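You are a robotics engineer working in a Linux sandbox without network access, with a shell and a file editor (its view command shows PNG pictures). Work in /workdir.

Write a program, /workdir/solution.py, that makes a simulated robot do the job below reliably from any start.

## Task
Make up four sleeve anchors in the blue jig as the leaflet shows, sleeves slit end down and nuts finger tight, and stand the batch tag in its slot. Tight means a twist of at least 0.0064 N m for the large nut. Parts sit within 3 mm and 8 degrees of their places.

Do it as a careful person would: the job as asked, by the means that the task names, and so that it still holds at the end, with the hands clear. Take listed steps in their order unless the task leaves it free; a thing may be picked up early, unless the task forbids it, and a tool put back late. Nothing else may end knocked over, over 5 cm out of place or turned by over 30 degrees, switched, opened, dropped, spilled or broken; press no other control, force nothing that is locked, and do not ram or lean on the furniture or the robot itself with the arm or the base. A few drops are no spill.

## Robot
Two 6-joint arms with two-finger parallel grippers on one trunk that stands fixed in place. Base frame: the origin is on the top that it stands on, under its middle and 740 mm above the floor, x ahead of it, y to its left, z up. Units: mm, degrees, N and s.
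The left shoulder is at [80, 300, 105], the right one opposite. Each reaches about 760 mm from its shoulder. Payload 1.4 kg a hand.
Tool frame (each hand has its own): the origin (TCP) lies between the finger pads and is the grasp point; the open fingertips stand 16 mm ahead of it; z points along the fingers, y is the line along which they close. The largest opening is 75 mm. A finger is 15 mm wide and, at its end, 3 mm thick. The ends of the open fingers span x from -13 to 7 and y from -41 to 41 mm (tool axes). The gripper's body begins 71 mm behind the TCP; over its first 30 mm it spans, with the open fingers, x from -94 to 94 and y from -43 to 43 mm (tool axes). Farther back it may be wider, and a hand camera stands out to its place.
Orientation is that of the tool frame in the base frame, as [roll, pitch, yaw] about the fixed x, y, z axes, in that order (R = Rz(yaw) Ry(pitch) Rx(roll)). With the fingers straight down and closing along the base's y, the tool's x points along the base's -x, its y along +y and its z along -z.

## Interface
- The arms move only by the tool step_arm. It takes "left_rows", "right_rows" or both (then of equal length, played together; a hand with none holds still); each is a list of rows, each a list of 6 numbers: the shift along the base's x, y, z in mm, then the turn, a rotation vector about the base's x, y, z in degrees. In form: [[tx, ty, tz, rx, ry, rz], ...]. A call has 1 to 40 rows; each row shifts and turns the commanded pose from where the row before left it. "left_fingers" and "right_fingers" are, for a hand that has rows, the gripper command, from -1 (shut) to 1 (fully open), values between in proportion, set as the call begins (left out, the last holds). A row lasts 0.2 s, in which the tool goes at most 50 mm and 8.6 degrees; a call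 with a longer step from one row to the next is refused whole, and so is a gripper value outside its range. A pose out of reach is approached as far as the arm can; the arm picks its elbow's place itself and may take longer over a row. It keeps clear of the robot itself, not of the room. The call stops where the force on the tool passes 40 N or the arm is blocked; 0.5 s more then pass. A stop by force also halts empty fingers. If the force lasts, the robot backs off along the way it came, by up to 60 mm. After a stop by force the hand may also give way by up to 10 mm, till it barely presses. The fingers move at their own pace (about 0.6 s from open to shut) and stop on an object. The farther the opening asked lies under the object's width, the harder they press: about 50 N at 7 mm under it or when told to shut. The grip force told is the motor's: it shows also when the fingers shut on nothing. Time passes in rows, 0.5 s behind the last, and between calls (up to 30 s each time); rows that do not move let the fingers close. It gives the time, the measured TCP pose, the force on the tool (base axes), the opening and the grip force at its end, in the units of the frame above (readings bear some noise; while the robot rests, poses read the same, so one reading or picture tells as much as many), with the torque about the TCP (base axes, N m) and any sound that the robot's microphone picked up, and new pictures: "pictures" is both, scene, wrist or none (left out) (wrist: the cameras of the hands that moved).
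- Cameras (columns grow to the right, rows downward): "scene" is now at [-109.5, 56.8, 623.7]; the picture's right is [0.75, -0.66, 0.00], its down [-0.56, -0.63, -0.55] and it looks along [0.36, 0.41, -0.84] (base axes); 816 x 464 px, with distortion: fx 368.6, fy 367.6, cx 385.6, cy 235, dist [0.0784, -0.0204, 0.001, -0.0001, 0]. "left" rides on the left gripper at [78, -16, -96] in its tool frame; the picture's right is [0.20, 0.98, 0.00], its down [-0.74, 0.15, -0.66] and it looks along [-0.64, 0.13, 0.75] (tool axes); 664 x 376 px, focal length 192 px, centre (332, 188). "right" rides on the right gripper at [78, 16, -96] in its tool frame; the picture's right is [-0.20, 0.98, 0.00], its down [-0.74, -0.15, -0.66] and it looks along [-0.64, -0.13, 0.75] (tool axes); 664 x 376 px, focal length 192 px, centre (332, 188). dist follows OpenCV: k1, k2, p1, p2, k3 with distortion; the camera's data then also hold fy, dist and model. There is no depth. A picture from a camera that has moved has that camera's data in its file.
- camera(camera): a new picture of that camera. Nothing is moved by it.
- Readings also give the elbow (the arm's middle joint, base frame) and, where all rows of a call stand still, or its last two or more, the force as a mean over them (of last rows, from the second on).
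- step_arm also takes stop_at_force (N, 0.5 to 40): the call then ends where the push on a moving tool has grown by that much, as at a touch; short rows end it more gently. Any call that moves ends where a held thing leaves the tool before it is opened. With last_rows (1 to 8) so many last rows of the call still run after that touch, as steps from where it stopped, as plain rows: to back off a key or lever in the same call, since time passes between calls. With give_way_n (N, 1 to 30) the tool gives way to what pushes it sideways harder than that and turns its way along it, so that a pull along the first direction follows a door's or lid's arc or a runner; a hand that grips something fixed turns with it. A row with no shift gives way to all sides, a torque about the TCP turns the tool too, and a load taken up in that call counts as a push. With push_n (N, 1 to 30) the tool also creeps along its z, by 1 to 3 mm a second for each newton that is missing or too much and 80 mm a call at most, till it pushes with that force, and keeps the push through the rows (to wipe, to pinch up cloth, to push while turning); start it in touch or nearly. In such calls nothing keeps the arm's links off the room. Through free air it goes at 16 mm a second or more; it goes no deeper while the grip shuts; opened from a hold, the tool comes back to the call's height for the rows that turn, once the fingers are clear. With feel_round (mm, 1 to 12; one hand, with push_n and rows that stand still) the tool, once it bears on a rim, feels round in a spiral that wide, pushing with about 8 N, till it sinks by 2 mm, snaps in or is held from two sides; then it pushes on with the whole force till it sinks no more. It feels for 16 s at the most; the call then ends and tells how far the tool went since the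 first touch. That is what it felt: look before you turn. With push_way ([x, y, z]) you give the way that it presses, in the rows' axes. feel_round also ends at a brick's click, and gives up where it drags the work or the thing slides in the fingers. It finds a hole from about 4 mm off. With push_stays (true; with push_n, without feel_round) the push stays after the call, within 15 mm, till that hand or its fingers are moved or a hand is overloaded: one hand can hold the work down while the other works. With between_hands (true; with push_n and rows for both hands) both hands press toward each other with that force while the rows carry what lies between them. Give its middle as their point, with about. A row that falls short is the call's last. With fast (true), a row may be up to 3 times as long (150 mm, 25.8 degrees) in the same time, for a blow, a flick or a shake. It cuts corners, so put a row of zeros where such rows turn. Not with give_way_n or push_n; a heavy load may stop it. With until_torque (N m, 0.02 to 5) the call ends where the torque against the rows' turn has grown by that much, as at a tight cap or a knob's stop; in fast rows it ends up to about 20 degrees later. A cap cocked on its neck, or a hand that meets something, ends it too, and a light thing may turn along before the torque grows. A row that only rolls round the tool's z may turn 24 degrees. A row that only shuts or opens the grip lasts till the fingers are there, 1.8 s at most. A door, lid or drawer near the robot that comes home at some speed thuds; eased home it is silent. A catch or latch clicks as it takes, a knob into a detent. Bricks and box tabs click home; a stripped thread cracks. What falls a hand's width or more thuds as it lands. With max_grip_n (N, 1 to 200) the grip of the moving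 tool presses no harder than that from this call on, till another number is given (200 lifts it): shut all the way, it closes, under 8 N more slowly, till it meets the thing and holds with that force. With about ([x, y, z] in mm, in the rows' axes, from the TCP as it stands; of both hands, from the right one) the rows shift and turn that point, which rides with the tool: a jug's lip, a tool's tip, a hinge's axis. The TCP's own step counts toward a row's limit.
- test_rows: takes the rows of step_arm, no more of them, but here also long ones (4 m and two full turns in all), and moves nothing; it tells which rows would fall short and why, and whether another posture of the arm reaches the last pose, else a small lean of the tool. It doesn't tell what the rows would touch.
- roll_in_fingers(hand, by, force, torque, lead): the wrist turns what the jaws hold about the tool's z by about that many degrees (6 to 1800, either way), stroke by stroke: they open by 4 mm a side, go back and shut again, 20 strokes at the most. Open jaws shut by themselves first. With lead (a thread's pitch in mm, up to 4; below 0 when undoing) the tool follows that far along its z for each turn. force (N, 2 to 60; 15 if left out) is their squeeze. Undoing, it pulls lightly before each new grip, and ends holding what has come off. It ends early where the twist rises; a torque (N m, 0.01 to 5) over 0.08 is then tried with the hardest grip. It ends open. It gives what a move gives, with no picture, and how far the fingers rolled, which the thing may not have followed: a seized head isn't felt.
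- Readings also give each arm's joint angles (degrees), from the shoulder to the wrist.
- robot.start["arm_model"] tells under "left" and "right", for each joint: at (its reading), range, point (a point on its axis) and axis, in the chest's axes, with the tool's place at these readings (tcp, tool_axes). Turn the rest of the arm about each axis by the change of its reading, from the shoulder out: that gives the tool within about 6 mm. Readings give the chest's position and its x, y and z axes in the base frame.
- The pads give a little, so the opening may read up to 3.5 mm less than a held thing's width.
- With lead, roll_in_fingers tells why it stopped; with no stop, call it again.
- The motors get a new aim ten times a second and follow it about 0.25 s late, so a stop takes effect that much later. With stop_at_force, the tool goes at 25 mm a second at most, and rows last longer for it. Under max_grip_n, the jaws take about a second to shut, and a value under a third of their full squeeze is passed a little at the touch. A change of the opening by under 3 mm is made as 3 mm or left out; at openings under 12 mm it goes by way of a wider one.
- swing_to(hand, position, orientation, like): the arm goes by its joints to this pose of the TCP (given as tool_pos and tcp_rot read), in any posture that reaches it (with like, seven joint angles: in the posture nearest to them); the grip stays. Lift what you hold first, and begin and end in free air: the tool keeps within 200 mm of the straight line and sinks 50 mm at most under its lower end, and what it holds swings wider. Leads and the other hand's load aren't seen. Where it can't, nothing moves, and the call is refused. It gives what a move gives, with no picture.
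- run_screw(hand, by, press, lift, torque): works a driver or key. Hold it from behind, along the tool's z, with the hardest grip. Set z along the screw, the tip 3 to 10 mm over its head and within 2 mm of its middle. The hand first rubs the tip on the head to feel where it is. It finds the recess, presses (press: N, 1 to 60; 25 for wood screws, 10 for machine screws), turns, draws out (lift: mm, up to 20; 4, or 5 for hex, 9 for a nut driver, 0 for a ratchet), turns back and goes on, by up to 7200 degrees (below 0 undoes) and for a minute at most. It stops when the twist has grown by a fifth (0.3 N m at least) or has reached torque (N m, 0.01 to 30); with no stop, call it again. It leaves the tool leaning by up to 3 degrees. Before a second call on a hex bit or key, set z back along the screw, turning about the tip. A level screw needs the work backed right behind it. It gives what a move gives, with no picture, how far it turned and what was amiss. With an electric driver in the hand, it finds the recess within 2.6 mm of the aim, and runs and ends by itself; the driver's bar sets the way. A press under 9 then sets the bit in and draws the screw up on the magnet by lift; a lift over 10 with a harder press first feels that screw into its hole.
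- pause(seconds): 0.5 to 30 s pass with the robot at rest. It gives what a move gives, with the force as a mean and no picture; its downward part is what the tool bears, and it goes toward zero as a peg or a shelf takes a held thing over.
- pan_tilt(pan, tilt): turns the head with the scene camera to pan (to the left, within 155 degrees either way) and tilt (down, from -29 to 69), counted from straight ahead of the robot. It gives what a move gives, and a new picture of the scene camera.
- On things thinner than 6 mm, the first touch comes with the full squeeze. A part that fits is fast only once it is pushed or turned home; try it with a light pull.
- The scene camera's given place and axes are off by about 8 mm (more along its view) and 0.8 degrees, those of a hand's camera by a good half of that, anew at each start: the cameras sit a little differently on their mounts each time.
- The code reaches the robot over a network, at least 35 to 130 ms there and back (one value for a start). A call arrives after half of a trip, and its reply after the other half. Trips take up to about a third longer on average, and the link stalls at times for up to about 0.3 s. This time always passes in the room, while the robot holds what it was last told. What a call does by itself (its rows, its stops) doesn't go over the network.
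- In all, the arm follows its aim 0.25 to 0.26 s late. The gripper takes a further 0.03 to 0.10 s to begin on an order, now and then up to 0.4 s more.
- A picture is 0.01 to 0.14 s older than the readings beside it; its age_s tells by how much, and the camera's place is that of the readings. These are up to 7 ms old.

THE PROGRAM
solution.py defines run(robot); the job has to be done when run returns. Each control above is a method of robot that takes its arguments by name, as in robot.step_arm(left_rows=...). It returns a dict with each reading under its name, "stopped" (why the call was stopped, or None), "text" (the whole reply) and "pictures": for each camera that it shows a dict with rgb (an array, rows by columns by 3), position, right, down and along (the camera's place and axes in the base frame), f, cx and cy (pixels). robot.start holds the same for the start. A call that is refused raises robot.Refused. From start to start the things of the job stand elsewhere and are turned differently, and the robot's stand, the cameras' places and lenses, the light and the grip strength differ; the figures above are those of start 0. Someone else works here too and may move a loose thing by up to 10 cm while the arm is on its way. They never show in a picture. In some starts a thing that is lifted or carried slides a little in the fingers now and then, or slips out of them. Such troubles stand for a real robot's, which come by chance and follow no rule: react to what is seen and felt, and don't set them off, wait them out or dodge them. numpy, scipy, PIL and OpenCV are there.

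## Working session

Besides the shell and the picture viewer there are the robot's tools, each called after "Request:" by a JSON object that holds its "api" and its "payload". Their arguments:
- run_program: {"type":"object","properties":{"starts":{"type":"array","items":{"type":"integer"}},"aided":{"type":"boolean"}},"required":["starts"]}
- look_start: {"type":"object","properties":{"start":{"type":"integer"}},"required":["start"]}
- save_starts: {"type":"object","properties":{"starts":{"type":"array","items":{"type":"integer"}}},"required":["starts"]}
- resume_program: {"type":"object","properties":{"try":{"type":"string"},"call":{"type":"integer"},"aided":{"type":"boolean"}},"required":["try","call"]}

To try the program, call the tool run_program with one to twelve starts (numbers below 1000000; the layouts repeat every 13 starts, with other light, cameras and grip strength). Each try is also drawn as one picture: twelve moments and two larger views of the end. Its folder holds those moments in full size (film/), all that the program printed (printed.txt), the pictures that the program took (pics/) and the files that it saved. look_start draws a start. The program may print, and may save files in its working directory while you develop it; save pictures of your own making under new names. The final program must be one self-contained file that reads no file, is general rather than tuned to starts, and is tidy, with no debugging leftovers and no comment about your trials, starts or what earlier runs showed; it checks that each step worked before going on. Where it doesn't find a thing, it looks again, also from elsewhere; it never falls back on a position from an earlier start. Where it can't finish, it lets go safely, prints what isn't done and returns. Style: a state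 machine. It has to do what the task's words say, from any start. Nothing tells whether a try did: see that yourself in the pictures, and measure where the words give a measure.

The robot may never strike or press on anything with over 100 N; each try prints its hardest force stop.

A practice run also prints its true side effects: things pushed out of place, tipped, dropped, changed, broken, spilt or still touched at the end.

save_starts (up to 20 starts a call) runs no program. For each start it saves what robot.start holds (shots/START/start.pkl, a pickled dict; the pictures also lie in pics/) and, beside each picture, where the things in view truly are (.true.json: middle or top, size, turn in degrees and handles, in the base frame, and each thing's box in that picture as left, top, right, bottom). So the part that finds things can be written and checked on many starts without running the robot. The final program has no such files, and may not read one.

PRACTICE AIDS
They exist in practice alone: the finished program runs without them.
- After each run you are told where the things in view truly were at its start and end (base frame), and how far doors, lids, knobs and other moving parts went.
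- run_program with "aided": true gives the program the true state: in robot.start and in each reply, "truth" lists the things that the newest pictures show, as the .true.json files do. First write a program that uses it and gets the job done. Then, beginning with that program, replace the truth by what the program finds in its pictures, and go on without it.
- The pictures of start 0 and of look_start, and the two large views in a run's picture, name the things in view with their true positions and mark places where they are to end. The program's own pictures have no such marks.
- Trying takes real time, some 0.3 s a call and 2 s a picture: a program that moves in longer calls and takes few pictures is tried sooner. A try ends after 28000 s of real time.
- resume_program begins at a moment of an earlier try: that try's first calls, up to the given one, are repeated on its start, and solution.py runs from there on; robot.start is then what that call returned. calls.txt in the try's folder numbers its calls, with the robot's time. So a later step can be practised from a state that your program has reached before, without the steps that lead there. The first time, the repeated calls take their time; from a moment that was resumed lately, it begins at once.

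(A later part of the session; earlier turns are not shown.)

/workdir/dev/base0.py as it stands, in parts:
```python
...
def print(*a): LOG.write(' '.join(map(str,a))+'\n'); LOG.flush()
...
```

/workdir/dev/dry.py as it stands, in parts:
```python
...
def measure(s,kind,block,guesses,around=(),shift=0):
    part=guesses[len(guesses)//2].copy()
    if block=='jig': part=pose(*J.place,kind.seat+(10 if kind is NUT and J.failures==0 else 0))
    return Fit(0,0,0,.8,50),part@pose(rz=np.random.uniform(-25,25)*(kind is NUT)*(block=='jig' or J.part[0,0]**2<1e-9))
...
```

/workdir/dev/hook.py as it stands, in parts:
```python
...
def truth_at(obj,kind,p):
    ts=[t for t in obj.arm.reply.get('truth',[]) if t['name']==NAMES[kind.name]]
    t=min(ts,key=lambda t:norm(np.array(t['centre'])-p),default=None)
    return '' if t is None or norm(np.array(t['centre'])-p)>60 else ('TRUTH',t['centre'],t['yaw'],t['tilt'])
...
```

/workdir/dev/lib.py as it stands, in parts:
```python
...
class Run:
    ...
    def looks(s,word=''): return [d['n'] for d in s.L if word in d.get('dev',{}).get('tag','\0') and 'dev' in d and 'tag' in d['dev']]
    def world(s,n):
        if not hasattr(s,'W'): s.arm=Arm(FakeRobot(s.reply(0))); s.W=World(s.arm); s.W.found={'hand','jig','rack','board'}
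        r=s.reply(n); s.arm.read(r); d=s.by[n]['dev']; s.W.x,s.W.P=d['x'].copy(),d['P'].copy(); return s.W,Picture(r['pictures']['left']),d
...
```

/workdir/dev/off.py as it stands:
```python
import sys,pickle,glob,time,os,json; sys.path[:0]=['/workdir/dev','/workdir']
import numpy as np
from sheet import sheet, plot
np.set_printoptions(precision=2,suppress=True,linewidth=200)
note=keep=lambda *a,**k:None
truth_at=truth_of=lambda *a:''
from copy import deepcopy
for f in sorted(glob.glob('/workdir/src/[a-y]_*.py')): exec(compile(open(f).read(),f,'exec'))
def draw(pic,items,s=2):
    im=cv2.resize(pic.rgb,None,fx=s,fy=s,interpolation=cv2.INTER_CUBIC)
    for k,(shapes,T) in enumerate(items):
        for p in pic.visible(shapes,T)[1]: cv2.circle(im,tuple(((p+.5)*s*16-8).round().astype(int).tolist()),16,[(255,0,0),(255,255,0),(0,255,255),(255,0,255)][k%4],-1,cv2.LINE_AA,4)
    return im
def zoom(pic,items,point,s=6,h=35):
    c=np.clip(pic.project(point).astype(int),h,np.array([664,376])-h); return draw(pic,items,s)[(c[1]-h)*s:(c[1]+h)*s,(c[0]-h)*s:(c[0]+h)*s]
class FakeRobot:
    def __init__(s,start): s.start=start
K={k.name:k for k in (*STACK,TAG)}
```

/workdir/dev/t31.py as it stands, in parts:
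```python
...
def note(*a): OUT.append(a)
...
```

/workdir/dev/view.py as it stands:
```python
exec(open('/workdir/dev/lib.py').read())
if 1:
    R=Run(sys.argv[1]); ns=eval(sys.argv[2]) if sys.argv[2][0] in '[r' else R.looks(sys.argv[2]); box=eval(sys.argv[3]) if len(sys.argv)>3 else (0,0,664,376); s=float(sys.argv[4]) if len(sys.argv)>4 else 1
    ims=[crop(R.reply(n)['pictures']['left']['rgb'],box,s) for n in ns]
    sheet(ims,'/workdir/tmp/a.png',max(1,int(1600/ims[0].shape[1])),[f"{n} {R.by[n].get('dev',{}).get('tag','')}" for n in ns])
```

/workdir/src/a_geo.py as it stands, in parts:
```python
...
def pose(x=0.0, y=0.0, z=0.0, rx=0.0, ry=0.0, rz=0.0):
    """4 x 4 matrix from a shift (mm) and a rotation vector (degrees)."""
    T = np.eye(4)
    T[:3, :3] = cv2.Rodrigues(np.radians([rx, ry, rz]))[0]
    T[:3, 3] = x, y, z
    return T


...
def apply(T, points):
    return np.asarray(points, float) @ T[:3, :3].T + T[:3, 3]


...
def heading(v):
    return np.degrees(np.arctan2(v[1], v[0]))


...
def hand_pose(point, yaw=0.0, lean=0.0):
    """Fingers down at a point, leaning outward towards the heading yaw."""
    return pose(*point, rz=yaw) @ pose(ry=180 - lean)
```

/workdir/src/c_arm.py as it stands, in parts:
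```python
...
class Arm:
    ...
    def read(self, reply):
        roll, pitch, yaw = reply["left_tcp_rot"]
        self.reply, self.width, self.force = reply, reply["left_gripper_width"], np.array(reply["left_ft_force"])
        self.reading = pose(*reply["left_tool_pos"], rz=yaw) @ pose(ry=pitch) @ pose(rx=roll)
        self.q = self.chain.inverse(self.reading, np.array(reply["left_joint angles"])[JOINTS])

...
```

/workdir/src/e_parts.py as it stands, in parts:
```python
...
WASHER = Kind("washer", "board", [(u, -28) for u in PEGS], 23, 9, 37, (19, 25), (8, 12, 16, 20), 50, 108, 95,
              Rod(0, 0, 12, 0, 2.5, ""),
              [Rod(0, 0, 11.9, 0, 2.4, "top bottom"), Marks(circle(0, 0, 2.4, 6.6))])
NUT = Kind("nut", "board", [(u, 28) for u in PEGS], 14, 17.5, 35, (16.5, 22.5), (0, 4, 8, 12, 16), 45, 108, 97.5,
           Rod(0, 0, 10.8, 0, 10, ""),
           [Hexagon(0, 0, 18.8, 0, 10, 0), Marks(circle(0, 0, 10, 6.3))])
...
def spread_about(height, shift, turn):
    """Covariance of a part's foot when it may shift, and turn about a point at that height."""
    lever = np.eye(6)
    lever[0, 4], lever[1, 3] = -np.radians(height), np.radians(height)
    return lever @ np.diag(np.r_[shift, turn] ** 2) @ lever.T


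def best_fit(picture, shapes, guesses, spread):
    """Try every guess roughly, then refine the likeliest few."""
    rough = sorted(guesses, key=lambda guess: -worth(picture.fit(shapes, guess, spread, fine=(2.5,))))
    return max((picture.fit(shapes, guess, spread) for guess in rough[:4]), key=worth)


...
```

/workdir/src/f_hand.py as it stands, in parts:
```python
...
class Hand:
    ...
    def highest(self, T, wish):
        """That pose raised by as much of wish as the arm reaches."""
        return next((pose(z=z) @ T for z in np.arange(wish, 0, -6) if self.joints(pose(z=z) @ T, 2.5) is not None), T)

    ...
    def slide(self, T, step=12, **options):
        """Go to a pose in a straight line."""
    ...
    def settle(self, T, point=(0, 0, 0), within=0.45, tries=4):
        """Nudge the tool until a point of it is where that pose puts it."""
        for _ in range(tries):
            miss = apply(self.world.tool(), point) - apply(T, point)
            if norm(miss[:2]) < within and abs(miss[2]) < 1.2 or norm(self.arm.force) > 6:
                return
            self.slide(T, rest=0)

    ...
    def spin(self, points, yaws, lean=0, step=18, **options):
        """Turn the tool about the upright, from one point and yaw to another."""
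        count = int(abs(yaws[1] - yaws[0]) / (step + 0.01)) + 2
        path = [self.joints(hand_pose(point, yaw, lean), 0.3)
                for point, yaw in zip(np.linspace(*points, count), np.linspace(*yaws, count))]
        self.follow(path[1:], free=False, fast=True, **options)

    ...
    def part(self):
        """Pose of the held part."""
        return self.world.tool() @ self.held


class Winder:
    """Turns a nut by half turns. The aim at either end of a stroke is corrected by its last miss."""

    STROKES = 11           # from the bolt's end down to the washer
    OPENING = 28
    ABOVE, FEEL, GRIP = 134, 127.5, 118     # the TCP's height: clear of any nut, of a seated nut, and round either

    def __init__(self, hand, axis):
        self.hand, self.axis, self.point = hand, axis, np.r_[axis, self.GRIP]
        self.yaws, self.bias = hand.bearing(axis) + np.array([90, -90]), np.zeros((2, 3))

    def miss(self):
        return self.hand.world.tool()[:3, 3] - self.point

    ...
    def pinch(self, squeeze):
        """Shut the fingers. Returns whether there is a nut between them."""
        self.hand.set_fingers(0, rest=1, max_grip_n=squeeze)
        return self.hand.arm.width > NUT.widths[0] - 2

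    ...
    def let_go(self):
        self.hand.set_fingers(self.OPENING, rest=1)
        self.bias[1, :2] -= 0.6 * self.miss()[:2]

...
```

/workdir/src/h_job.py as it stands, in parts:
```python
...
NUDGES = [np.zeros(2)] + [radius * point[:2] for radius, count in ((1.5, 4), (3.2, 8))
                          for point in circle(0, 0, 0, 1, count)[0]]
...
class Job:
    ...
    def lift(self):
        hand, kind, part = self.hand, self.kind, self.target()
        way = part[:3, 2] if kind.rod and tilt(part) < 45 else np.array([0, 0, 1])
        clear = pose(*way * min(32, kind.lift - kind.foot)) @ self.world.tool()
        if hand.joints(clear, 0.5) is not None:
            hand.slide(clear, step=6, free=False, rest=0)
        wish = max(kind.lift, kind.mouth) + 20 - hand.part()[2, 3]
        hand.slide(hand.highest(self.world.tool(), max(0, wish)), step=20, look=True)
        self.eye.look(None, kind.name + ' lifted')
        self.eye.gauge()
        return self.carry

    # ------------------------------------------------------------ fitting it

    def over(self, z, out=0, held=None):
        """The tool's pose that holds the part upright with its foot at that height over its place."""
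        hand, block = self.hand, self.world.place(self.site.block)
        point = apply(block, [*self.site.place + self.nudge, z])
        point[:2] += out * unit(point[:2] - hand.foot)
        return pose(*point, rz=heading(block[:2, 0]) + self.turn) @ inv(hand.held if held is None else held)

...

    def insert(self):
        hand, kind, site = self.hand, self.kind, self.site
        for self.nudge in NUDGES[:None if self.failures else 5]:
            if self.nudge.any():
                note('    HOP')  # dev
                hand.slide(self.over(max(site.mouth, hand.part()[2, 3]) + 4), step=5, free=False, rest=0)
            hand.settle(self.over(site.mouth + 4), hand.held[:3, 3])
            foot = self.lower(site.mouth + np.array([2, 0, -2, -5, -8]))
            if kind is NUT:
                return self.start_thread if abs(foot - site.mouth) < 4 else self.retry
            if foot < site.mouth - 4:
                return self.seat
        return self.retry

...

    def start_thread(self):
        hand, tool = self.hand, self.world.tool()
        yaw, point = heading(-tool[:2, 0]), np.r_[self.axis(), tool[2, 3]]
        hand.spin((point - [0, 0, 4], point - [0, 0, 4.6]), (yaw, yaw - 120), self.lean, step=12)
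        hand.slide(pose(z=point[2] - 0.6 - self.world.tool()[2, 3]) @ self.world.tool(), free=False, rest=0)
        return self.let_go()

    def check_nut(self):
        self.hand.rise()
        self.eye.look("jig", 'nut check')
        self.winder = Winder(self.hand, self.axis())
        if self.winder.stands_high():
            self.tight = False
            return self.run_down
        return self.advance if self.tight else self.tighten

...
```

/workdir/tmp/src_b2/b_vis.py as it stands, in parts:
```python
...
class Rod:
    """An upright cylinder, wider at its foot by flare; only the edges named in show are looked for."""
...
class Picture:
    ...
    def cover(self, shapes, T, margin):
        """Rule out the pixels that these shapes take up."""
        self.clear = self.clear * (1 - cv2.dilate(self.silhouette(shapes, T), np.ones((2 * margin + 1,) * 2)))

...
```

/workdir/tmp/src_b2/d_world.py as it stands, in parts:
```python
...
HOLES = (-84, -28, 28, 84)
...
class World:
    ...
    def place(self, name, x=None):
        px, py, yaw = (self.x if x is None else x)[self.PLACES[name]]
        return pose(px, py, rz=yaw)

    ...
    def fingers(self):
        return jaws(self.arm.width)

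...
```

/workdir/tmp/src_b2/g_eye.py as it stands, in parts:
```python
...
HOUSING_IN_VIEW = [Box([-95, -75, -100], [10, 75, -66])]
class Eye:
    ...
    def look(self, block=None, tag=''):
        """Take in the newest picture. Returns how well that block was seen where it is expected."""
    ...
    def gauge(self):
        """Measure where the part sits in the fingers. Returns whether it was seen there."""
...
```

```bash
cd /workdir; cat > dev/t40.py <<'E'
exec(open('/workdir/dev/lib.py').read())
R=Run('029_start24')
for n in range(1017,1031):
    e=R.by[n]; tr=e['reply'].get('truth',[])
    out=[(t['name'][5:9],t['centre'],t['tilt']) for t in tr if abs(t['centre'][1]-227)<12 and abs(t['centre'][0]-214)<12 and t['name'] in('large nut','long anchor bolt','large washer','long slit sleeve')]
    print(n,e['call'],out)
E
python3 dev/t40.py; python3 dev/view.py 029_start24 "[1018,1021,1030]" "(232,100,220,200)" 2.4; for r in runs/029_start{4,24,26,35}; do echo $r; grep -A14 "^INSERT nut" $r/dev.txt | grep -E "down|INSERT" | cut -c1-70; done
```

```text
1017 step_arm [(' was', [215.0, 226.0, 96.0], 0), ('anch', [215.0, 226.0, 58.0], 0), ('slit', [215.0, 226.0, 56.0], 0)]
1018 step_arm [(' was', [215.0, 226.0, 96.0], 0), ('anch', [215.0, 226.0, 58.0], 0), ('slit', [215.0, 226.0, 56.0], 0), (' nut', [214.0, 226.0, 130.0], 1)]
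1019 step_arm [(' was', [215.0, 226.0, 96.0], 0), ('anch', [215.0, 226.0, 58.0], 0), ('slit', [215.0, 226.0, 56.0], 0), (' nut', [214.0, 226.0, 120.0], 0)]
1020 step_arm [(' was', [215.0, 226.0, 96.0], 0), ('anch', [215.0, 226.0, 58.0], 0), ('slit', [215.0, 226.0, 56.0], 0), (' nut', [213.0, 226.0, 118.0], 0)]
1021 step_arm [(' was', [215.0, 226.0, 96.0], 0), ('anch', [215.0, 226.0, 58.0], 0), ('slit', [215.0, 226.0, 56.0], 0), (' nut', [213.0, 226.0, 118.0], 0)]
1022 step_arm [(' was', [215.0, 226.0, 96.0], 0), ('anch', [215.0, 226.0, 58.0], 0), ('slit', [215.0, 226.0, 56.0], 0), (' nut', [213.0, 226.0, 115.0], 0)]
1023 step_arm [(' was', [215.0, 226.0, 96.0], 0), ('anch', [215.0, 226.0, 58.0], 0), ('slit', [215.0, 226.0, 57.0], 0), (' nut', [212.0, 227.0, 113.0], 0)]
1024 step_arm [(' was', [215.0, 226.0, 96.0], 0), ('anch', [215.0, 226.0, 58.0], 0), ('slit', [215.0, 226.0, 57.0], 0), (' nut', [212.0, 226.0, 113.0], 0)]
1025 step_arm [(' was', [215.0, 226.0, 96.0], 0), ('anch', [215.0, 226.0, 58.0], 0), ('slit', [215.0, 226.0, 57.0], 0), (' nut', [212.0, 226.0, 113.0], 1)]
1026 step_arm [(' was', [215.0, 226.0, 96.0], 1), ('anch', [215.0, 226.0, 58.0], 0), ('slit', [215.0, 226.0, 57.0], 1), (' nut', [216.0, 228.0, 113.0], 2)]
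1027 step_arm [(' was', [215.0, 226.0, 96.0], 1), ('anch', [215.0, 226.0, 58.0], 0), ('slit', [215.0, 226.0, 57.0], 1), (' nut', [216.0, 229.0, 113.0], 2)]
1028 step_arm [(' was', [216.0, 226.0, 96.0], 0), ('anch', [215.0, 226.0, 58.0], 0), ('slit', [215.0, 226.0, 57.0], 0), (' nut', [217.0, 230.0, 108.0], 43)]
1029 step_arm [(' was', [216.0, 226.0, 96.0], 0), ('anch', [215.0, 226.0, 58.0], 0), ('slit', [215.0, 226.0, 57.0], 0), (' nut', [217.0, 230.0, 108.0], 43)]
1030 step_arm [(' was', [216.0, 226.0, 96.0], 0), ('anch', [215.0, 226.0, 58.0], 0), ('slit', [215.0, 226.0, 57.0], 0), (' nut', [217.0, 230.0, 108.0], 43)]
runs/029_start4
INSERT nut (0, 28) t 709.20
    down 110 err [ 0.03  0.33 -0.63] [0. 0.]
    down 108 err [-0.24 -0.35  1.26] [0. 0.]
    down 106 err [-0.03 -0.06  3.25] [0. 0.]
    down 103 err [-0.03 -0.06  6.15] [0. 0.]
INSERT nut (0, -28) t 960.60
    down 110 err [ 1.69 -1.98  0.27] [0. 0.]
    down 108 err [ 0.06 -0.81 -0.02] [0. 0.]
    down 106 err [ 0.57 -0.83  1.97] [0. 0.]
    down 103 err [ 0.58 -0.05  4.69] [0. 0.]
INSERT nut (0, 84) t 1254.70
    down 110 err [ 1.19 -0.17 -0.27] [0. 0.]
    down 108 err [ 0.42 -0.43  0.83] [0. 0.]
    down 106 err [ 0.73 -0.01  2.63] [0. 0.]
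    down 103 err [ 0.34 -0.32  5.31] [0. 0.]
INSERT nut (0, -84) t 1508.50
    down 110 err [-0.02 -0.14 -0.92] [0. 0.]
    down 108 err [ 0.07 -0.13  0.58] [0. 0.]
    down 106 err [ 0.84 -0.08  2.46] [0. 0.]
    down 103 err [0.07 0.01 5.13] [0. 0.]
runs/029_start24
INSERT nut (0, 28) t 624.60
    down 110 err [ 0.74  1.14 -0.61] [0. 0.]
    down 108 err [-0.13  0.13 -0.  ] [0. 0.]
    down 106 err [-0.66  0.04  1.8 ] [0. 0.]
    down 103 err [-0.64 -0.04  4.61] [0. 0.]
INSERT nut (0, -28) t 872.20
    down 110 err [-0.39 -0.59 -0.5 ] [0. 0.]
    down 108 err [ 0.43 -0.58  0.51] [0. 0.]
    down 106 err [0.39 0.27 2.4 ] [0. 0.]
    down 103 err [ 0.73 -0.6   5.1 ] [0. 0.]
INSERT nut (0, 84) t 1169.50
    down 110 err [1.03 1.15 0.55] [0. 0.]
    down 108 err [ 0.6   0.37 -0.25] [0. 0.]
    down 106 err [0.54 0.2  1.85] [0. 0.]
    down 103 err [-0.   -0.24  4.96] [0. 0.]
INSERT nut (0, -84) t 1411.00
    down 110 err [-0.36 -0.08 -0.02] [0. 0.]
    down 108 err [-1.11  0.56 -0.32] [0. 0.]
    down 106 err [-1.59 -0.63  1.67] [0. 0.]
    down 103 err [-1.63 -0.52  4.58] [0. 0.]
runs/029_start26
INSERT nut (0, 28) t 627.20
    down 110 err [ 0.35 -0.88 -0.2 ] [0. 0.]
    down 108 err [ 0.4  -0.16 -0.61] [0. 0.]
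    down 106 err [0.25 0.28 1.29] [0. 0.]
    down 103 err [ 0.   -0.16  4.13] [0. 0.]
INSERT nut (0, -28) t 866.20
    down 110 err [0.77 0.04 0.46] [0. 0.]
    down 108 err [0.3  0.44 0.36] [0. 0.]
    down 106 err [0.38 0.11 2.16] [0. 0.]
    down 103 err [-0.08  0.04  4.82] [0. 0.]
INSERT nut (0, 84) t 1104.10
    down 110 err [0.18 0.34 0.55] [0. 0.]
    down 108 err [0.21 0.66 0.02] [0. 0.]
    down 106 err [ 0.35 -0.25  1.5 ] [0. 0.]
    down 103 err [-0.18  0.4   4.29] [0. 0.]
INSERT nut (0, -84) t 1346.30
    down 110 err [ 0.31  0.05 -0.32] [0. 0.]
    down 108 err [ 0.61 -0.26 -0.33] [0. 0.]
    down 106 err [ 0.54 -0.4   1.56] [0. 0.]
    down 103 err [ 0.63 -0.16  4.36] [0. 0.]
runs/029_start35
INSERT nut (0, 28) t 657.10
    down 110 err [2.08 1.27 1.91] [0. 0.]
    down 108 err [3.28 0.88 2.41] [0. 0.]
    down 106 err [3.18 0.78 2.32] [0. 0.]
    down 103 err [2.76 1.69 5.21] [0. 0.]
INSERT nut (0, -28) t 910.30
    down 110 err [ 0.11 -0.57  0.53] [0. 0.]
    down 108 err [ 0.37 -0.27  0.24] [0. 0.]
    down 106 err [1.2  0.05 1.34] [0. 0.]
    down 103 err [1.23 0.22 4.25] [0. 0.]
INSERT nut (0, 84) t 1166.10
    down 110 err [ 0.36  0.17 -0.13] [0. 0.]
    down 108 err [0.9  0.37 0.58] [0. 0.]
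    down 106 err [0.39 0.79 1.27] [0. 0.]
    down 103 err [0.42 0.29 4.17] [0. 0.]
INSERT nut (0, -84) t 1426.40
    down 110 err [ 0.42  0.6  -0.25] [0. 0.]
    down 108 err [-0.1  -0.5   0.31] [0. 0.]
    down 106 err [0.34 0.45 2.33] [0. 0.]
    down 103 err [-0.2  -0.46  5.04] [0. 0.]
```

View /workdir/tmp/a.png

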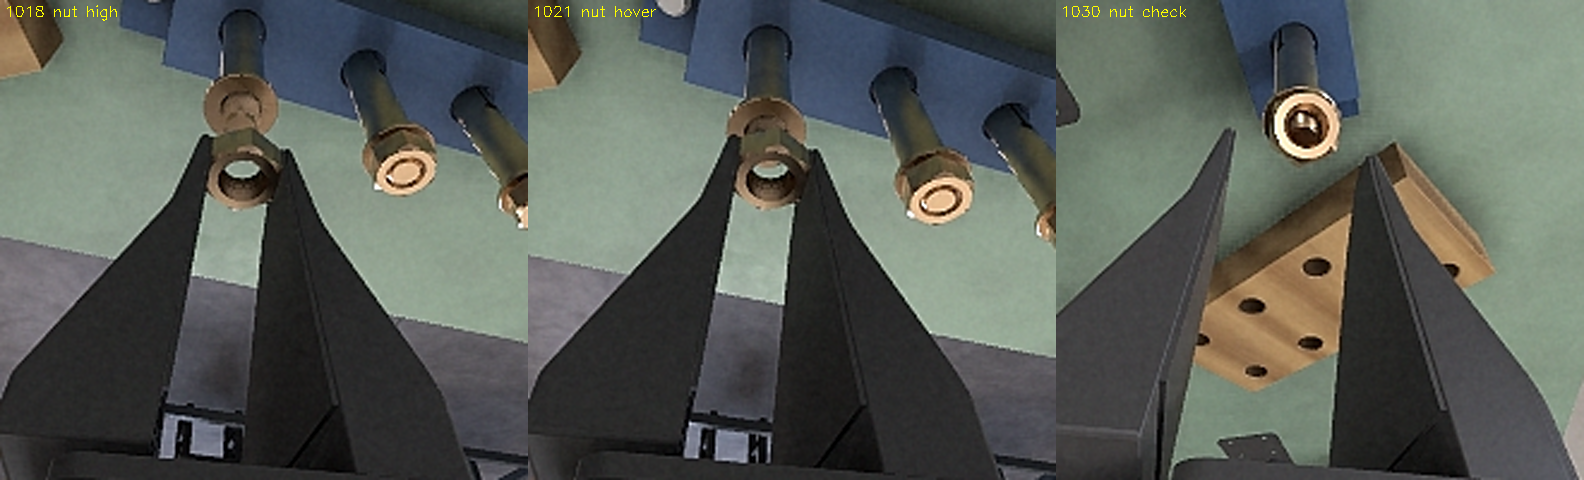

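```bash
cd /workdir; cat dev/off.py | head -40; cat > dev/t41.py <<'E'
exec(open('/workdir/dev/lib.py').read())
import glob,os
for name in sys.argv[1:]:
    R=Run(name)
    for n in R.looks('nut h'):
        W,pic,d=R.world(n)
        if d['kind']!='nut': continue
        tool=W.view('hand',W.x); pic.cover(W.fingers()+HOUSING_IN_VIEW,tool,1); pic.cover([NUT.bulk],tool@d['held'],1)
        nut=W.tool()@d['held']; J=W.place('jig'); loc=(inv(J)@nut)[:3,3]; y=min(HOLES,key=lambda h:abs(h-loc[1]))
        view=W.view('jig',W.x); around=[Rod(0,0,6,-95,13,'')]
        fit=best_fit(pic,[*WASHER.outline,*around],[view@pose(0,y,95+z) for z in (0,)],spread_about(0,(1.5,1.5,0.3),(0.4,0.4,0.1)))
        seen=inv(view)@fit.pose
        free=best_fit(pic,[*WASHER.outline,*around],[view@pose(0,y,95+z) for z in np.arange(-12,12,1.5)],spread_about(0,(0.7,0.7,0.6),(0.4,0.4,0.1)))
        tr=R.by[n]['reply'].get('truth',[]); ax=apply(J,[0,y,0])
        def near(nm,p): 
            ts=[t for t in tr if t['name']==nm]; t=min(ts,key=lambda t:norm(np.array(t['centre'])-p),default=None); return None if t is None else np.array(t['centre'])
        tn=near('large nut',nut[:3,3]+[0,0,5]); tw=near('large washer',ax+[0,0,96])
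        err=None if tn is None or tw is None else (tw-tn)[:2]-(ax-nut[:3,3])[:2]
        print(name,n,d['tag'],f'{fit.score:.2f}/{fit.count}','meas',(apply(J,seen[:3,3])-ax)[:2].round(1),'true',None if err is None else err.round(1),'free z',round((inv(view)@free.pose)[2,3]-95,1),f'{free.score:.2f}/{free.count}')
E
python3 dev/t41.py 029_start4 029_start24 029_start26 029_start35
```

```text
import sys,pickle,glob,time,os,json; sys.path[:0]=['/workdir/dev','/workdir']
import numpy as np
from sheet import sheet, plot
np.set_printoptions(precision=2,suppress=True,linewidth=200)
note=keep=lambda *a,**k:None
truth_at=truth_of=lambda *a:''
from copy import deepcopy
for f in sorted(glob.glob('/workdir/src/[a-y]_*.py')): exec(compile(open(f).read(),f,'exec'))
def draw(pic,items,s=2):
    im=cv2.resize(pic.rgb,None,fx=s,fy=s,interpolation=cv2.INTER_CUBIC)
    for k,(shapes,T) in enumerate(items):
        for p in pic.visible(shapes,T)[1]: cv2.circle(im,tuple(((p+.5)*s*16-8).round().astype(int).tolist()),16,[(255,0,0),(255,255,0),(0,255,255),(255,0,255)][k%4],-1,cv2.LINE_AA,4)
    return im
def zoom(pic,items,point,s=6,h=35):
    c=np.clip(pic.project(point).astype(int),h,np.array([664,376])-h); return draw(pic,items,s)[(c[1]-h)*s:(c[1]+h)*s,(c[0]-h)*s:(c[0]+h)*s]
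class FakeRobot:
    def __init__(s,start): s.start=start
K={k.name:k for k in (*STACK,TAG)}
029_start4 755 nut high 0.60/37 meas [0.4 0.5] true [ -17.1 -334.5] free z -0.0 0.56/37
029_start4 758 nut hover 0.58/28 meas [0.7 0.3] true [ -18.1 -334.6] free z 3.1 0.61/25
029_start4 937 nut high 0.59/38 meas [0.3 0.3] true [ 0.5 -0.8] free z -0.0 0.58/38
029_start4 942 nut hover 0.53/27 meas [ 0.6 -0.4] true [ 0.1 -0.8] free z 3.0 0.64/26
029_start4 1146 nut high 0.70/37 meas [0.1 0.1] true [0.7 0.3] free z 0.0 0.71/37
029_start4 1148 nut hover 0.61/29 meas [ 0.5 -0. ] true [ 0.8 -0.6] free z 1.5 0.62/28
029_start4 1330 nut high 0.47/35 meas [0.6 0.4] true [0.4 1.1] free z 4.6 0.55/31
029_start4 1335 nut hover 0.51/29 meas [ 0.8 -0.1] true [-0.2  0.7] free z 4.4 0.64/24
029_start24 430 nut high 0.74/37 meas [-0.   0.6] true [1.  0.8] free z 0.1 0.73/38
029_start24 434 nut hover 0.73/29 meas [0.1 0.2] true [1.  0.5] free z 1.5 0.77/26
029_start24 622 nut high 0.76/37 meas [-0.   0.1] true [0.2 0.4] free z 0.0 0.76/37
029_start24 626 nut hover 0.80/28 meas [0.2 0.1] true [-0.1 -0.5] free z 0.1 0.80/29
029_start24 831 nut high 0.72/38 meas [-0.1  0.7] true [-1.3 58.1] free z 1.5 0.72/38
029_start24 836 nut hover 0.75/30 meas [0.1 0.4] true [ 0.4 56.1] free z 1.5 0.78/27
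029_start24 1018 nut high 0.70/38 meas [ 0.9 -0.2] true [1.7 0.1] free z 1.5 0.72/38
029_start24 1021 nut hover 0.65/26 meas [ 0.9 -0.4] true [1.6 0.1] free z 3.0 0.69/25
029_start26 439 nut high 0.60/38 meas [-0.2  0.7] true [  32.9 -292. ] free z 1.5 0.58/37
029_start26 441 nut hover 0.57/29 meas [-0.  0.] true [  32.6 -292.8] free z -0.0 0.56/29
029_start26 622 nut high 0.66/39 meas [0.3 0.3] true [0.6 0.2] free z 1.5 0.66/39
029_start26 625 nut hover 0.65/28 meas [ 0.2 -0.1] true [ 0.5 -0.9] free z 1.4 0.66/28
029_start26 805 nut high 0.43/38 meas [0.3 0.6] true [1.2 0.8] free z 4.5 0.60/37
029_start26 808 nut hover 0.41/31 meas [-0.1  0.5] true [0.3 0.3] free z 4.4 0.60/27
029_start26 992 nut high 0.60/36 meas [0.3 0.5] true [ 1.3 -0.1] free z 0.0 0.57/36
029_start26 995 nut hover 0.61/27 meas [ 0.5 -0. ] true [ 1.7 -0.3] free z 1.5 0.63/26
029_start35 445 nut high 0.57/39 meas [-0.5  1. ] true [  23.9 -278.6] free z 1.5 0.51/39
029_start35 450 nut hover 0.49/30 meas [-0.   0.7] true [  24.3 -279.1] free z 1.5 0.48/29
029_start35 631 nut high 0.66/38 meas [-0.1 -0.2] true [ 0.5 -0.1] free z -0.1 0.66/38
029_start35 636 nut hover 0.58/30 meas [ 0.  -0.4] true [ 1. -0.] free z -0.0 0.58/30
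029_start35 819 nut high 0.51/39 meas [0.2 0.2] true [1.2 0.7] free z 0.0 0.51/39
029_start35 824 nut hover 0.43/31 meas [0.5 0.3] true [1.5 1. ] free z 1.5 0.42/29
029_start35 1010 nut high 0.55/38 meas [ 0.1 -0.3] true [-0.1 -0.3] free z -0.0 0.54/38
029_start35 1015 nut hover 0.52/30 meas [ 0.1 -0.1] true [-0.5 -0.3] free z 0.0 0.53/30
```

```bash
cd /workdir; cat > dev/t40.py <<'E'
exec(open('/workdir/dev/lib.py').read())
R=Run(sys.argv[1]); a,b=int(sys.argv[2]),int(sys.argv[3])
for n in range(a,b):
    e=R.by[n]; tr=e['reply'].get('truth',[])
    if 'left_tool_pos' not in e['reply']: continue
    p=np.array(e['reply']['left_tool_pos'])
    out=[(t['name'][5:9],t['centre'],t['tilt'],t['yaw']) for t in tr if norm(np.array(t['centre'][:2])-p[:2])<28 and t['name'] in('large nut','long anchor bolt','large washer')]
    print(n,out)
E
python3 dev/t40.py 029_start35 448 466; awk '/AIM nut \(0, 28\)/{f=1} f' runs/029_start35/dev.txt | head -36 | cut -c1-160
```

```text
448 [('anch', [215.0, 338.0, 58.0], 0, 142.0), (' was', [214.0, 339.0, 96.0], 0, 71.0)]
449 [('anch', [215.0, 338.0, 58.0], 0, 142.0), (' was', [214.0, 339.0, 96.0], 0, 71.0)]
450 [('anch', [215.0, 338.0, 58.0], 0, 142.0), (' was', [214.0, 339.0, 96.0], 0, 71.0)]
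451 [('anch', [215.0, 338.0, 58.0], 0, 142.0), (' was', [214.0, 339.0, 96.0], 0, 71.0)]
452 [('anch', [215.0, 338.0, 58.0], 0, 142.0), (' was', [214.0, 339.0, 96.0], 0, 71.0)]
453 [('anch', [215.0, 338.0, 58.0], 0, 142.0), (' was', [214.0, 339.0, 96.0], 0, 71.0)]
454 [('anch', [214.0, 338.0, 58.0], 0, 142.0), (' was', [214.0, 339.0, 96.0], 0, 71.0)]
455 [('anch', [215.0, 338.0, 58.0], 1, 142.0), (' was', [214.0, 338.0, 96.0], 1, 70.0)]
456 [('anch', [215.0, 337.0, 58.0], 1, 142.0), (' was', [214.0, 338.0, 96.0], 1, 70.0)]
457 [('anch', [215.0, 338.0, 58.0], 0, 142.0), (' was', [215.0, 338.0, 96.0], 0, 70.0)]
458 [('anch', [215.0, 338.0, 58.0], 0, 142.0), (' was', [215.0, 338.0, 96.0], 0, 70.0)]
459 [('anch', [215.0, 338.0, 58.0], 0, 142.0), (' was', [215.0, 338.0, 96.0], 0, 70.0)]
460 [('anch', [215.0, 338.0, 58.0], 0, 142.0), (' was', [215.0, 338.0, 96.0], 0, 70.0)]
461 [('anch', [215.0, 338.0, 58.0], 0, 142.0), (' was', [215.0, 338.0, 96.0], 0, 70.0)]
462 [('anch', [215.0, 338.0, 58.0], 0, 142.0), (' was', [215.0, 338.0, 96.0], 0, 70.0)]
463 [('anch', [215.0, 338.0, 58.0], 0, 142.0), (' was', [215.0, 338.0, 96.0], 0, 70.0)]
464 [('anch', [215.0, 338.0, 58.0], 0, 142.0), (' was', [215.0, 338.0, 96.0], 0, 70.0)]
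465 [('anch', [215.0, 338.0, 58.0], 0, 142.0), (' was', [215.0, 338.0, 96.0], 0, 70.0)]
AIM nut (0, 28) t 650.00
      . 445 [212.09 332.55 143.67] F [1.5 0.2 1.2] w 18.20  
  [445] nut high: jig 51/228 shift [0.58 0.06 0.15]
    gauge 0.48/41 5 [ 0.01 -0.   -0.01  0.   -0.01  0.09] other 0.48/41 5 [ 0.03 -0.01 -0.03  0.   -0.02  0.08] 
      . 446 [211.39 331.94 129.5 ] F [1.3 0.  1.4] w 18.20  
      . 447 [210.71 331.48 130.01] F [-1.7 -0.7 -3.1] w 18.20  
      . 448 [212.71 332.76 130.39] F [-1.7 -0.4 -2. ] w 18.20  
      . 449 [213.29 331.88 130.84] F [-2.4  0.1 -0.6] w 18.20  
      . 450 [213.39 331.98 130.84] F [-1.  -0.1 -1.6] w 18.20  
  [450] nut hover: jig 49/227 shift [-0.13  0.15  0.01]
    gauge 0.53/41 7 [ 0.03 -0.01 -0.04 -0.01 -0.05  0.21] other 0.52/41 7 [ 0.02 -0.02 -0.04 -0.01 -0.05  0.23] 
INSERT nut (0, 28) t 657.10
      . 451 [214.8  333.37 129.8 ] F [-1.5 -0.1 -0.7] w 18.20  
    down 110 err [2.08 1.27 1.91] [0. 0.]
      . 452 [215.95 332.94 128.31] F [0.5 1.2 0.7] w 18.20  
    down 108 err [3.28 0.88 2.41] [0. 0.]
      . 453 [215.85 332.84 126.21] F [1.  0.5 1.5] w 18.20  
    down 106 err [3.18 0.78 2.32] [0. 0.]
      . 454 [215.38 333.75 126.11] F [3.7 0.7 6.1] w 18.20  
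    down 103 err [2.76 1.69 5.21] [0. 0.]
START_THREAD nut (0, 28) t 660.90
      . 455 [213.66 331.06 125.39] F [1.  0.9 4.8] w 18.20  
      . 456 [213.66 331.26 125.57] F [-1.2  0.4  0.9] w 18.20  
      . 457 [214.63 330.76 125.47] F [-0.6 -1.2  0.5] w 35.20  
CHECK nut (0, 28) t 666.10
CHECK_NUT nut (0, 28) t 666.10
      . 458 [215.67 331.19 140.47] F [-1.4 -0.1 -1.3] w 35.20  
      . 459 [215.67 331.19 140.47] F [-1.7  0.7 -1.6] w 35.20  
  [459] nut check: h73 jig 39/151 shift [0. 0. 0.]
      . 460 [215.79 331.24 140.36] F [-0.8  0.4 -0.6] w 28.10  
      . 461 [214.89 335.39 133.83] F [0.4 0.4 1.4] w 28.10  
      . 462 [215.14 333.16 128.28] F [0.2 1.4 2.2] w 28.10  
      . 463 [213.49 332.59 127.48] F [1.3 0.5 0.1] w 28.10  
      . 464 [213.58 332.28 127.48] F [ 0.7 -0.4  1.6] w 18.60  
    high True 18.60 [ 0.38 -0.16  9.48]
      . 465 [213.58 332.28 127.38] F [-0.2  1.4  0.6] w 27.60  
```

```bash
cd /workdir; for r in runs/029_start{4,24,26,35}; do echo $r; grep -E "^    high" $r/dev.txt | awk '{printf "%s/%s/%s  ", $2,$3,$NF}'; echo; done; grep -B12 -E "high False 14.5" runs/029_start35/dev.txt | cut -c1-150; cat dev/x6.py dev/x10.py; cat dev/sum.sh
```

```text
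runs/029_start4
True/18.60/8.67]  False/0.00/]  False/0.00/]  True/18.60/9.39]  False/0.00/9.62]  False/0.00/8.37]  True/18.60/8.61]  False/0.00/9.06]  False/0.00/8.65]  True/18.60/9.35]  False/0.00/9.85]  False/0.00/9.05]  
runs/029_start24
True/18.50/9.08]  False/0.00/8.89]  False/0.00/9.41]  True/18.50/8.78]  False/0.00/]  False/0.70/8.56]  True/18.50/9.29]  False/0.00/9.47]  False/0.00/9.06]  True/18.50/8.57]  False/0.00/8.2]  False/0.00/10.66]  
runs/029_start26
True/18.60/9.65]  False/0.00/9.09]  False/0.00/9.36]  True/18.60/9.66]  False/0.00/8.84]  False/0.60/8.82]  True/18.60/8.99]  False/0.00/10.75]  False/0.60/9.01]  True/18.60/8.41]  False/0.00/9.44]  False/0.30/8.09]  
runs/029_start35
True/18.60/9.48]  False/0.00/]  False/14.50/8.03]  True/18.60/9.37]  False/0.00/9.56]  False/0.00/8.98]  True/18.60/9.16]  False/0.00/9.01]  False/0.00/8.71]  True/18.60/9.73]  False/0.00/]  False/0.00/8.64]  
      . 598 [212.91 333.25 117.78] F [-0.5 -0.2  0.3] w 28.10  
    twist 4.00 3.13
      . 607 [213.08 332.24 117.17] F [1.3 0.3 1.8] w 28.10  
    back [-0.12 -0.21 -0.83]
CHECK_NUT nut (0, 28) t 866.00
      . 608 [212.44 331.41 139.77] F [-2.1  0.6 -0.9] w 28.10  
      . 609 [212.54 331.52 139.77] F [-1.3 -1.2 -0.8] w 28.10  
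  [609] nut check: h83 jig 24/148 shift [-0.    0.01 -0.01]
      . 610 [212.54 331.52 139.86] F [-0.7 -0.4 -1.3] w 28.10  
      . 611 [213.   333.02 133.05] F [0.7 0.  0.6] w 28.10  
      . 612 [213.18 332.28 127.05] F [-0.8  0.5  1.7] w 28.10  
      . 613 [213.55 330.52 126.03] F [-0.3  0.6  3.5] w 14.50  
    high False 14.50 [ 0.36 -1.92  8.03]

Job.check_nut = Job.advance

Job.check_nut = Job.advance
ORDER[:]=[(k,p) for k,p in ORDER if k is TAG or p in ANCHORS[:2]]
_lift,_finish=Job.lift,Job.finish; DONE=set(); GAVE=set()
def lift(J):
    hand,kind=J.hand,J.kind; key=(kind.name,J.place)
    if key in DONE: return _lift(J)
    DONE.add(key); rng=np.random.default_rng(int(abs(J.arm.robot.start['left_tool_pos'][0]*1000+J.arm.robot.start['left_tool_pos'][1]*10))+len(DONE))
    start=J.world.tool(); mode=rng.choice(['lift','lift','way','way','jig'])
    hand.slide(pose(z=min(32, kind.lift - kind.foot)) @ start, step=6, free=False, rest=0)
    hand.slide(hand.highest(start,(rng.uniform(60,130) if mode=='lift' else 128)-kind.foot),step=20)
    if mode!='lift':
        b=hand.highest(J.over(kind.mouth+15,out=55*(mode=='way')),10)
        q=hand.joints(b,0.5); s=rng.uniform(.2,.9) if mode=='way' else 1
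        hand.travel(J.world.tool(q=J.arm.q+(q-J.arm.q)*s))
    note('DROP',kind.name,mode,hand.part()[:3,3]); hand.set_fingers(kind.opening+8,rest=5); hand.set_fingers(0,rest=5)
    raise Dropped
def finish(J):
    if J.todo and (J.kind.name,J.place) not in GAVE:
        GAVE.add((J.kind.name,J.place))
        if J.hand.kind: J.put_back()
        J.hand.rise(); J.failures=0
        return J.choose
    return _finish(J)
Job.lift,Job.finish=lift,finish
#!/bin/bash
# summary of troubles in runs
for d in "$@"; do echo "== $d"; grep -E "HEAL|RECOVER|STOPPED|DROPPED|BAD|NOT SEEN|RETAKE|LOST|sound" $d/dev.txt | cut -c1-200 | head -${N:-12}
python3 - $d <<'P'
import sys,re,numpy as np
L=open(sys.argv[1]+'/dev.txt').read().split('\n'); kind=None; g={}; ins={}; tw=[]; seat={}; fnd=[]; jig=[]
for l in L:
    if l.startswith('APPROACH'): kind=l.split()[1]
    m=re.match(r'\s+gauge (\S+)/(\d+) \S+ \[(.*?)\] other (\S+)/(\d+) \S+ \[(.*?)\]',l)
    if m:
        z=float(m[3].split()[2]); g.setdefault(kind,[]).append(max(float(m[1]),float(m[4])))
        if abs(z)>3 or abs(float(m[6].split()[2]))>4: print('   slide',kind,l[:200])
    m=re.match(r'\s+inspect (\S+)/(\d+) \[(.*?)\](.*)',l)
    if m: ins.setdefault(kind,[]).append(f'{m[1]}:{float(m[3].split()[2]):.1f}'+(m[3]+m[4] if kind=='tag' else ''))
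    m=re.match(r'\s+twist (\S+) (\S+)',l)
    if m: tw.append(float(m[2]))
    m=re.match(r'\s+seated (\S+) (\S+)',l)
    if m: seat.setdefault(kind,[]).append(round(float(m[1])-float(m[2]),1))
    m=re.search(r' jig (\d+)/(\d+)',l)
    if m and int(m[2])>=60: jig.append(int(m[1]))
    m=re.search(r' (rack|board) (\d+)/(\d+)',l)
    if m and int(m[3])>=60: fnd.append(int(m[2]))
print('   gauge min',{k:min(v) for k,v in g.items()},'jig',sorted(jig)[:3],'holder',sorted(fnd)[:3]); print('   inspect',ins); print('   seat',seat); print('   twist',tw)
P
done
```

```bash
cd /workdir; cp -r src tmp/src_b3; python3 - <<'E'
import re
p='src/h_job.py'; s=open(p).read()
s=s.replace('''        self.eye.gauge()
        return self.insert

    def lower''','''        self.eye.gauge()
        return self.start_thread if kind is NUT else self.insert

    def lower''')
s=s.replace('''    def insert(self):
        hand, kind, site = self.hand, self.kind, self.site
''','''    def insert(self):
        hand, site = self.hand, self.site
''')
s=s.replace('''            foot = self.lower(site.mouth + np.array([2, 0, -2, -5, -8]))
            if kind is NUT:
                return self.start_thread if abs(foot - site.mouth) < 4 else self.retry
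            if foot < site.mouth - 4:
''','''            if self.lower(site.mouth + np.array([2, 0, -2, -5, -8])) < site.mouth - 4:
''')
old=s[s.index("    def start_thread(self):"):s.index("    def check_nut(self):")]
new='''    def set_on(self):
        """Set the nut squarely on the bolt's end. Returns whether it rests at that height."""
        hand, mouth = self.hand, NUT.mouth
        for _ in range(4):
            hand.slide(self.over(mouth + 4), step=5, rest=0)
            hand.settle(self.over(mouth + 4), hand.held[:3, 3])
            foot = self.lower(mouth + np.array([2, 0, -2, -5, -8]))
            if norm((hand.part() - self.over(foot) @ hand.held)[:2, 3]) < 1.2:
                break
            note('    HOP')  # dev
        return abs(foot - mouth) < 4

    def has_caught(self):
        """Lift the nut a little. If it has caught the thread, the washer is seen to come up with it."""
        hand, lift = self.hand, 14
        hand.slide(hand.highest(self.world.tool(), lift), step=5, free=False, look=True)
        self.eye.look("jig", 'pull')
        risen = hand.part()[2, 3] - NUT.mouth
        guesses = [pose(*self.place, WASHER.seat + z) for z in np.arange(-1.5, risen + 2, 1.5)]
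        fit, seen = self.eye.measure(WASHER, "jig", guesses, [Rod(0, 0, 6, -90, 13, "")])
        note(f'    pull {fit.score:.2f}/{fit.count} risen {risen:.1f} washer', seen[2, 3] - WASHER.seat, truth_at(self, WASHER, apply(self.world.place('jig'), [*self.place, 100])))  # dev
        return seen[2, 3] > WASHER.seat + 0.6 * risen

    def start_thread(self):
        hand = self.hand
        for attempt, self.nudge in enumerate(NUDGES[:5]):
            if not self.set_on():
                return self.retry
            yaw = heading(-self.world.tool()[:2, 0])
            point = np.r_[self.over(0)[:2, 3], self.world.tool()[2, 3] - 0.6]
            hand.spin((point - [0, 0, 3.4], point - [0, 0, 4]), (yaw, yaw - 120), self.lean, step=12)
            if attempt == 4 or self.has_caught():
                break
            hand.spin((self.world.tool()[:3, 3],) * 2, (yaw - 120, yaw), self.lean)
        hand.slide(hand_pose(point, yaw - 120, self.lean), step=5, free=False, rest=0)
        return self.let_go()

'''
s=s.replace(old,new)
open(p,'w').write(s)
p='src/f_hand.py'; s=open(p).read()
s=s.replace("ABOVE, FEEL, GRIP = 134, 127.5, 118 ","ABOVE, FEEL, GRIP = 134, 128.5, 118 ")
s=s.replace("return self.hand.arm.width > NUT.widths[0] - 2","return self.hand.arm.width > NUT.widths[0]")
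open(p,'w').write(s)
E
grep -n "lean" runs/029_start*/dev.txt | grep "17.5\]" | awk '{print $4}' | sort | uniq -c; cat dev/dry.py | head -60
```

```text
     36 0
import sys,os,pickle,glob,json,time
os.makedirs('/workdir/tmp/dry',exist_ok=True); os.chdir('/workdir/tmp/dry')
exec(compile(open('/workdir/solution.py').read(),'/workdir/solution.py','exec'))
from scipy.spatial.transform import Rotation as Rot
def blocks(s):
    T=json.load(open(glob.glob(f'/workdir/shots/{s}/pics/*scene.true.json')[0]))['things']
    for f in glob.glob(f'/workdir/shots/{s}/pics/*left.true.json'): T+=json.load(open(f))['things']
    tag=[t for t in T if 'tag' in t['name']][0]; yaw=tag['yaw']-90; board=(*apply(pose(*tag['centre'][:2],rz=yaw),[120,0,0])[:2],yaw)
    P=np.unique([t['centre'][:2] for t in T if 'bolt' in t['name']]+[t['centre'][:2] for t in T if 'sleeve' in t['name']],axis=0); yaw=[t for t in T if 'bolt' in t['name']][0]['yaw']-90
    L=apply(pose(rz=-yaw),np.c_[P,P[:,0]*0]); c=(L.max(0)+L.min(0))/2; rack=(*apply(pose(rz=yaw),c)[:2],yaw)
    return rack,board,len(P)
class Fake:
    Refused=KeyboardInterrupt
    def __init__(s,start):
        s.start=start; s.arm=Arm(s); s.T=s.arm.reading.copy(); s.q=s.arm.q; s.t=0; s.w=75; s.minm=99; s.gap={}
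    def test_rows(s,left_rows): assert norm(np.array(left_rows)[:,3:],axis=1).sum()<720; return {'text':'','pictures':{}}
    def step_arm(s,left_rows,left_fingers=None,fast=False,**kw):
        assert 0<len(left_rows)<=40,len(left_rows)
        for r in left_rows:
            assert norm(r[:3])<=50*(1+2*fast) and norm(r[3:])<=8.6*(1+2*fast),(r,fast)
            p=s.T[:3,3]+r[:3]; s.T=pose(0,0,0,*r[3:])@s.T; s.T[:3,3]=p; s.q=s.arm.chain.inverse(s.T,s.q); s.t+=.2
            s.minm=min(s.minm,s.arm.chain.margin(s.q))
        s.t+=.7
        if left_fingers is not None: s.w=(left_fingers+1)*37.5 or np.mean(J.kind.widths)*(J.kind is not NUT or J.failures==0 or s.T[2,3]<123)
        if J.kind and 'jig' in J.world.found:
            b=J.hand.obstacles(); b=b[norm(b[:,:2]-s.T[:2,3],axis=1)>25]; k=J.hand.kind; J.hand.kind=None; g=J.hand.gap(HOUSING+jaws(s.w),s.T,b[b[:,2]>36]); J.hand.kind=k; s.gap[J.kind.name]=min(s.gap.get(J.kind.name,99),round(g))
        a=np.zeros(7); a[JOINTS]=s.q
        return {'left_tcp_rot':Rot.from_matrix(s.T[:3,:3]).as_euler('xyz',True),'left_tool_pos':s.T[:3,3].copy(),'left_gripper_width':s.w,'left_ft_force':[0,0,0],'left_wrist_torque':[0,0,0.03*(s.w<22)],'left_joint angles':a,'stopped':None,'text':'','time':s.t,'pictures':{}}
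FRICTION=1e-6
Eye.look=lambda s,b=None,t='':1; Eye.gauge=lambda s:True
def find(s,b): s.world.found.add(b); return True
Eye.find=find
def measure(s,kind,block,guesses,around=(),shift=0):
    part=guesses[len(guesses)//2].copy()
    if block=='jig': part=pose(*J.place,kind.seat+(10 if kind is NUT and J.failures==0 else 0))
    return Fit(0,0,0,.8,50),part@pose(rz=np.random.uniform(-25,25)*(kind is NUT)*(block=='jig' or J.part[0,0]**2<1e-9))
Eye.measure=measure
low=Job.lower
def lower(s,heights,*a,**k):
    floor=s.kind.mouth if s.kind is NUT else s.kind.seat
    return low(s,[max(z,floor) for z in heights],*a,**k)
Job.lower=lower
for s in (map(int,sys.argv[1:]) if sys.argv[1:] else range(13)):
    st=pickle.load(open(f'/workdir/shots/{s}/start.pkl','rb')); rack,board,n=blocks(s); F=Fake(st); DEV=open(f'dev{s}.txt','w'); LOG.clear(); J=Job(Spy(F))
    J.world.x[23:32]=np.r_[{4:(165,160),6:(226,212),8:(210,211)}.get(s,(201+14*(s%2),308)),0,rack,board]; t0=time.time(); J.run(); DEV.close(); txt=open(f'dev{s}.txt').read().split('\n')
    print(s,n,'todo',len(J.todo),'t %.0f'%F.t,'calls',J.arm.robot.n,'cpu %.0f'%(time.time()-t0),'margin %.1f'%F.minm,'stops',sum('STOPPED' in l for l in txt),'gaps',sorted(float(l.split()[-1]) for l in txt if 'travel' in l)[:4],F.gap,'legs',[sum(f'legs {k}' in l for l in txt) for k in (1,2,3)])
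    print('    ',' '.join(f"{l.split()[2]}/{float(l.split()[5]):.0f}" for l in txt if 'grip lean' in l))
```

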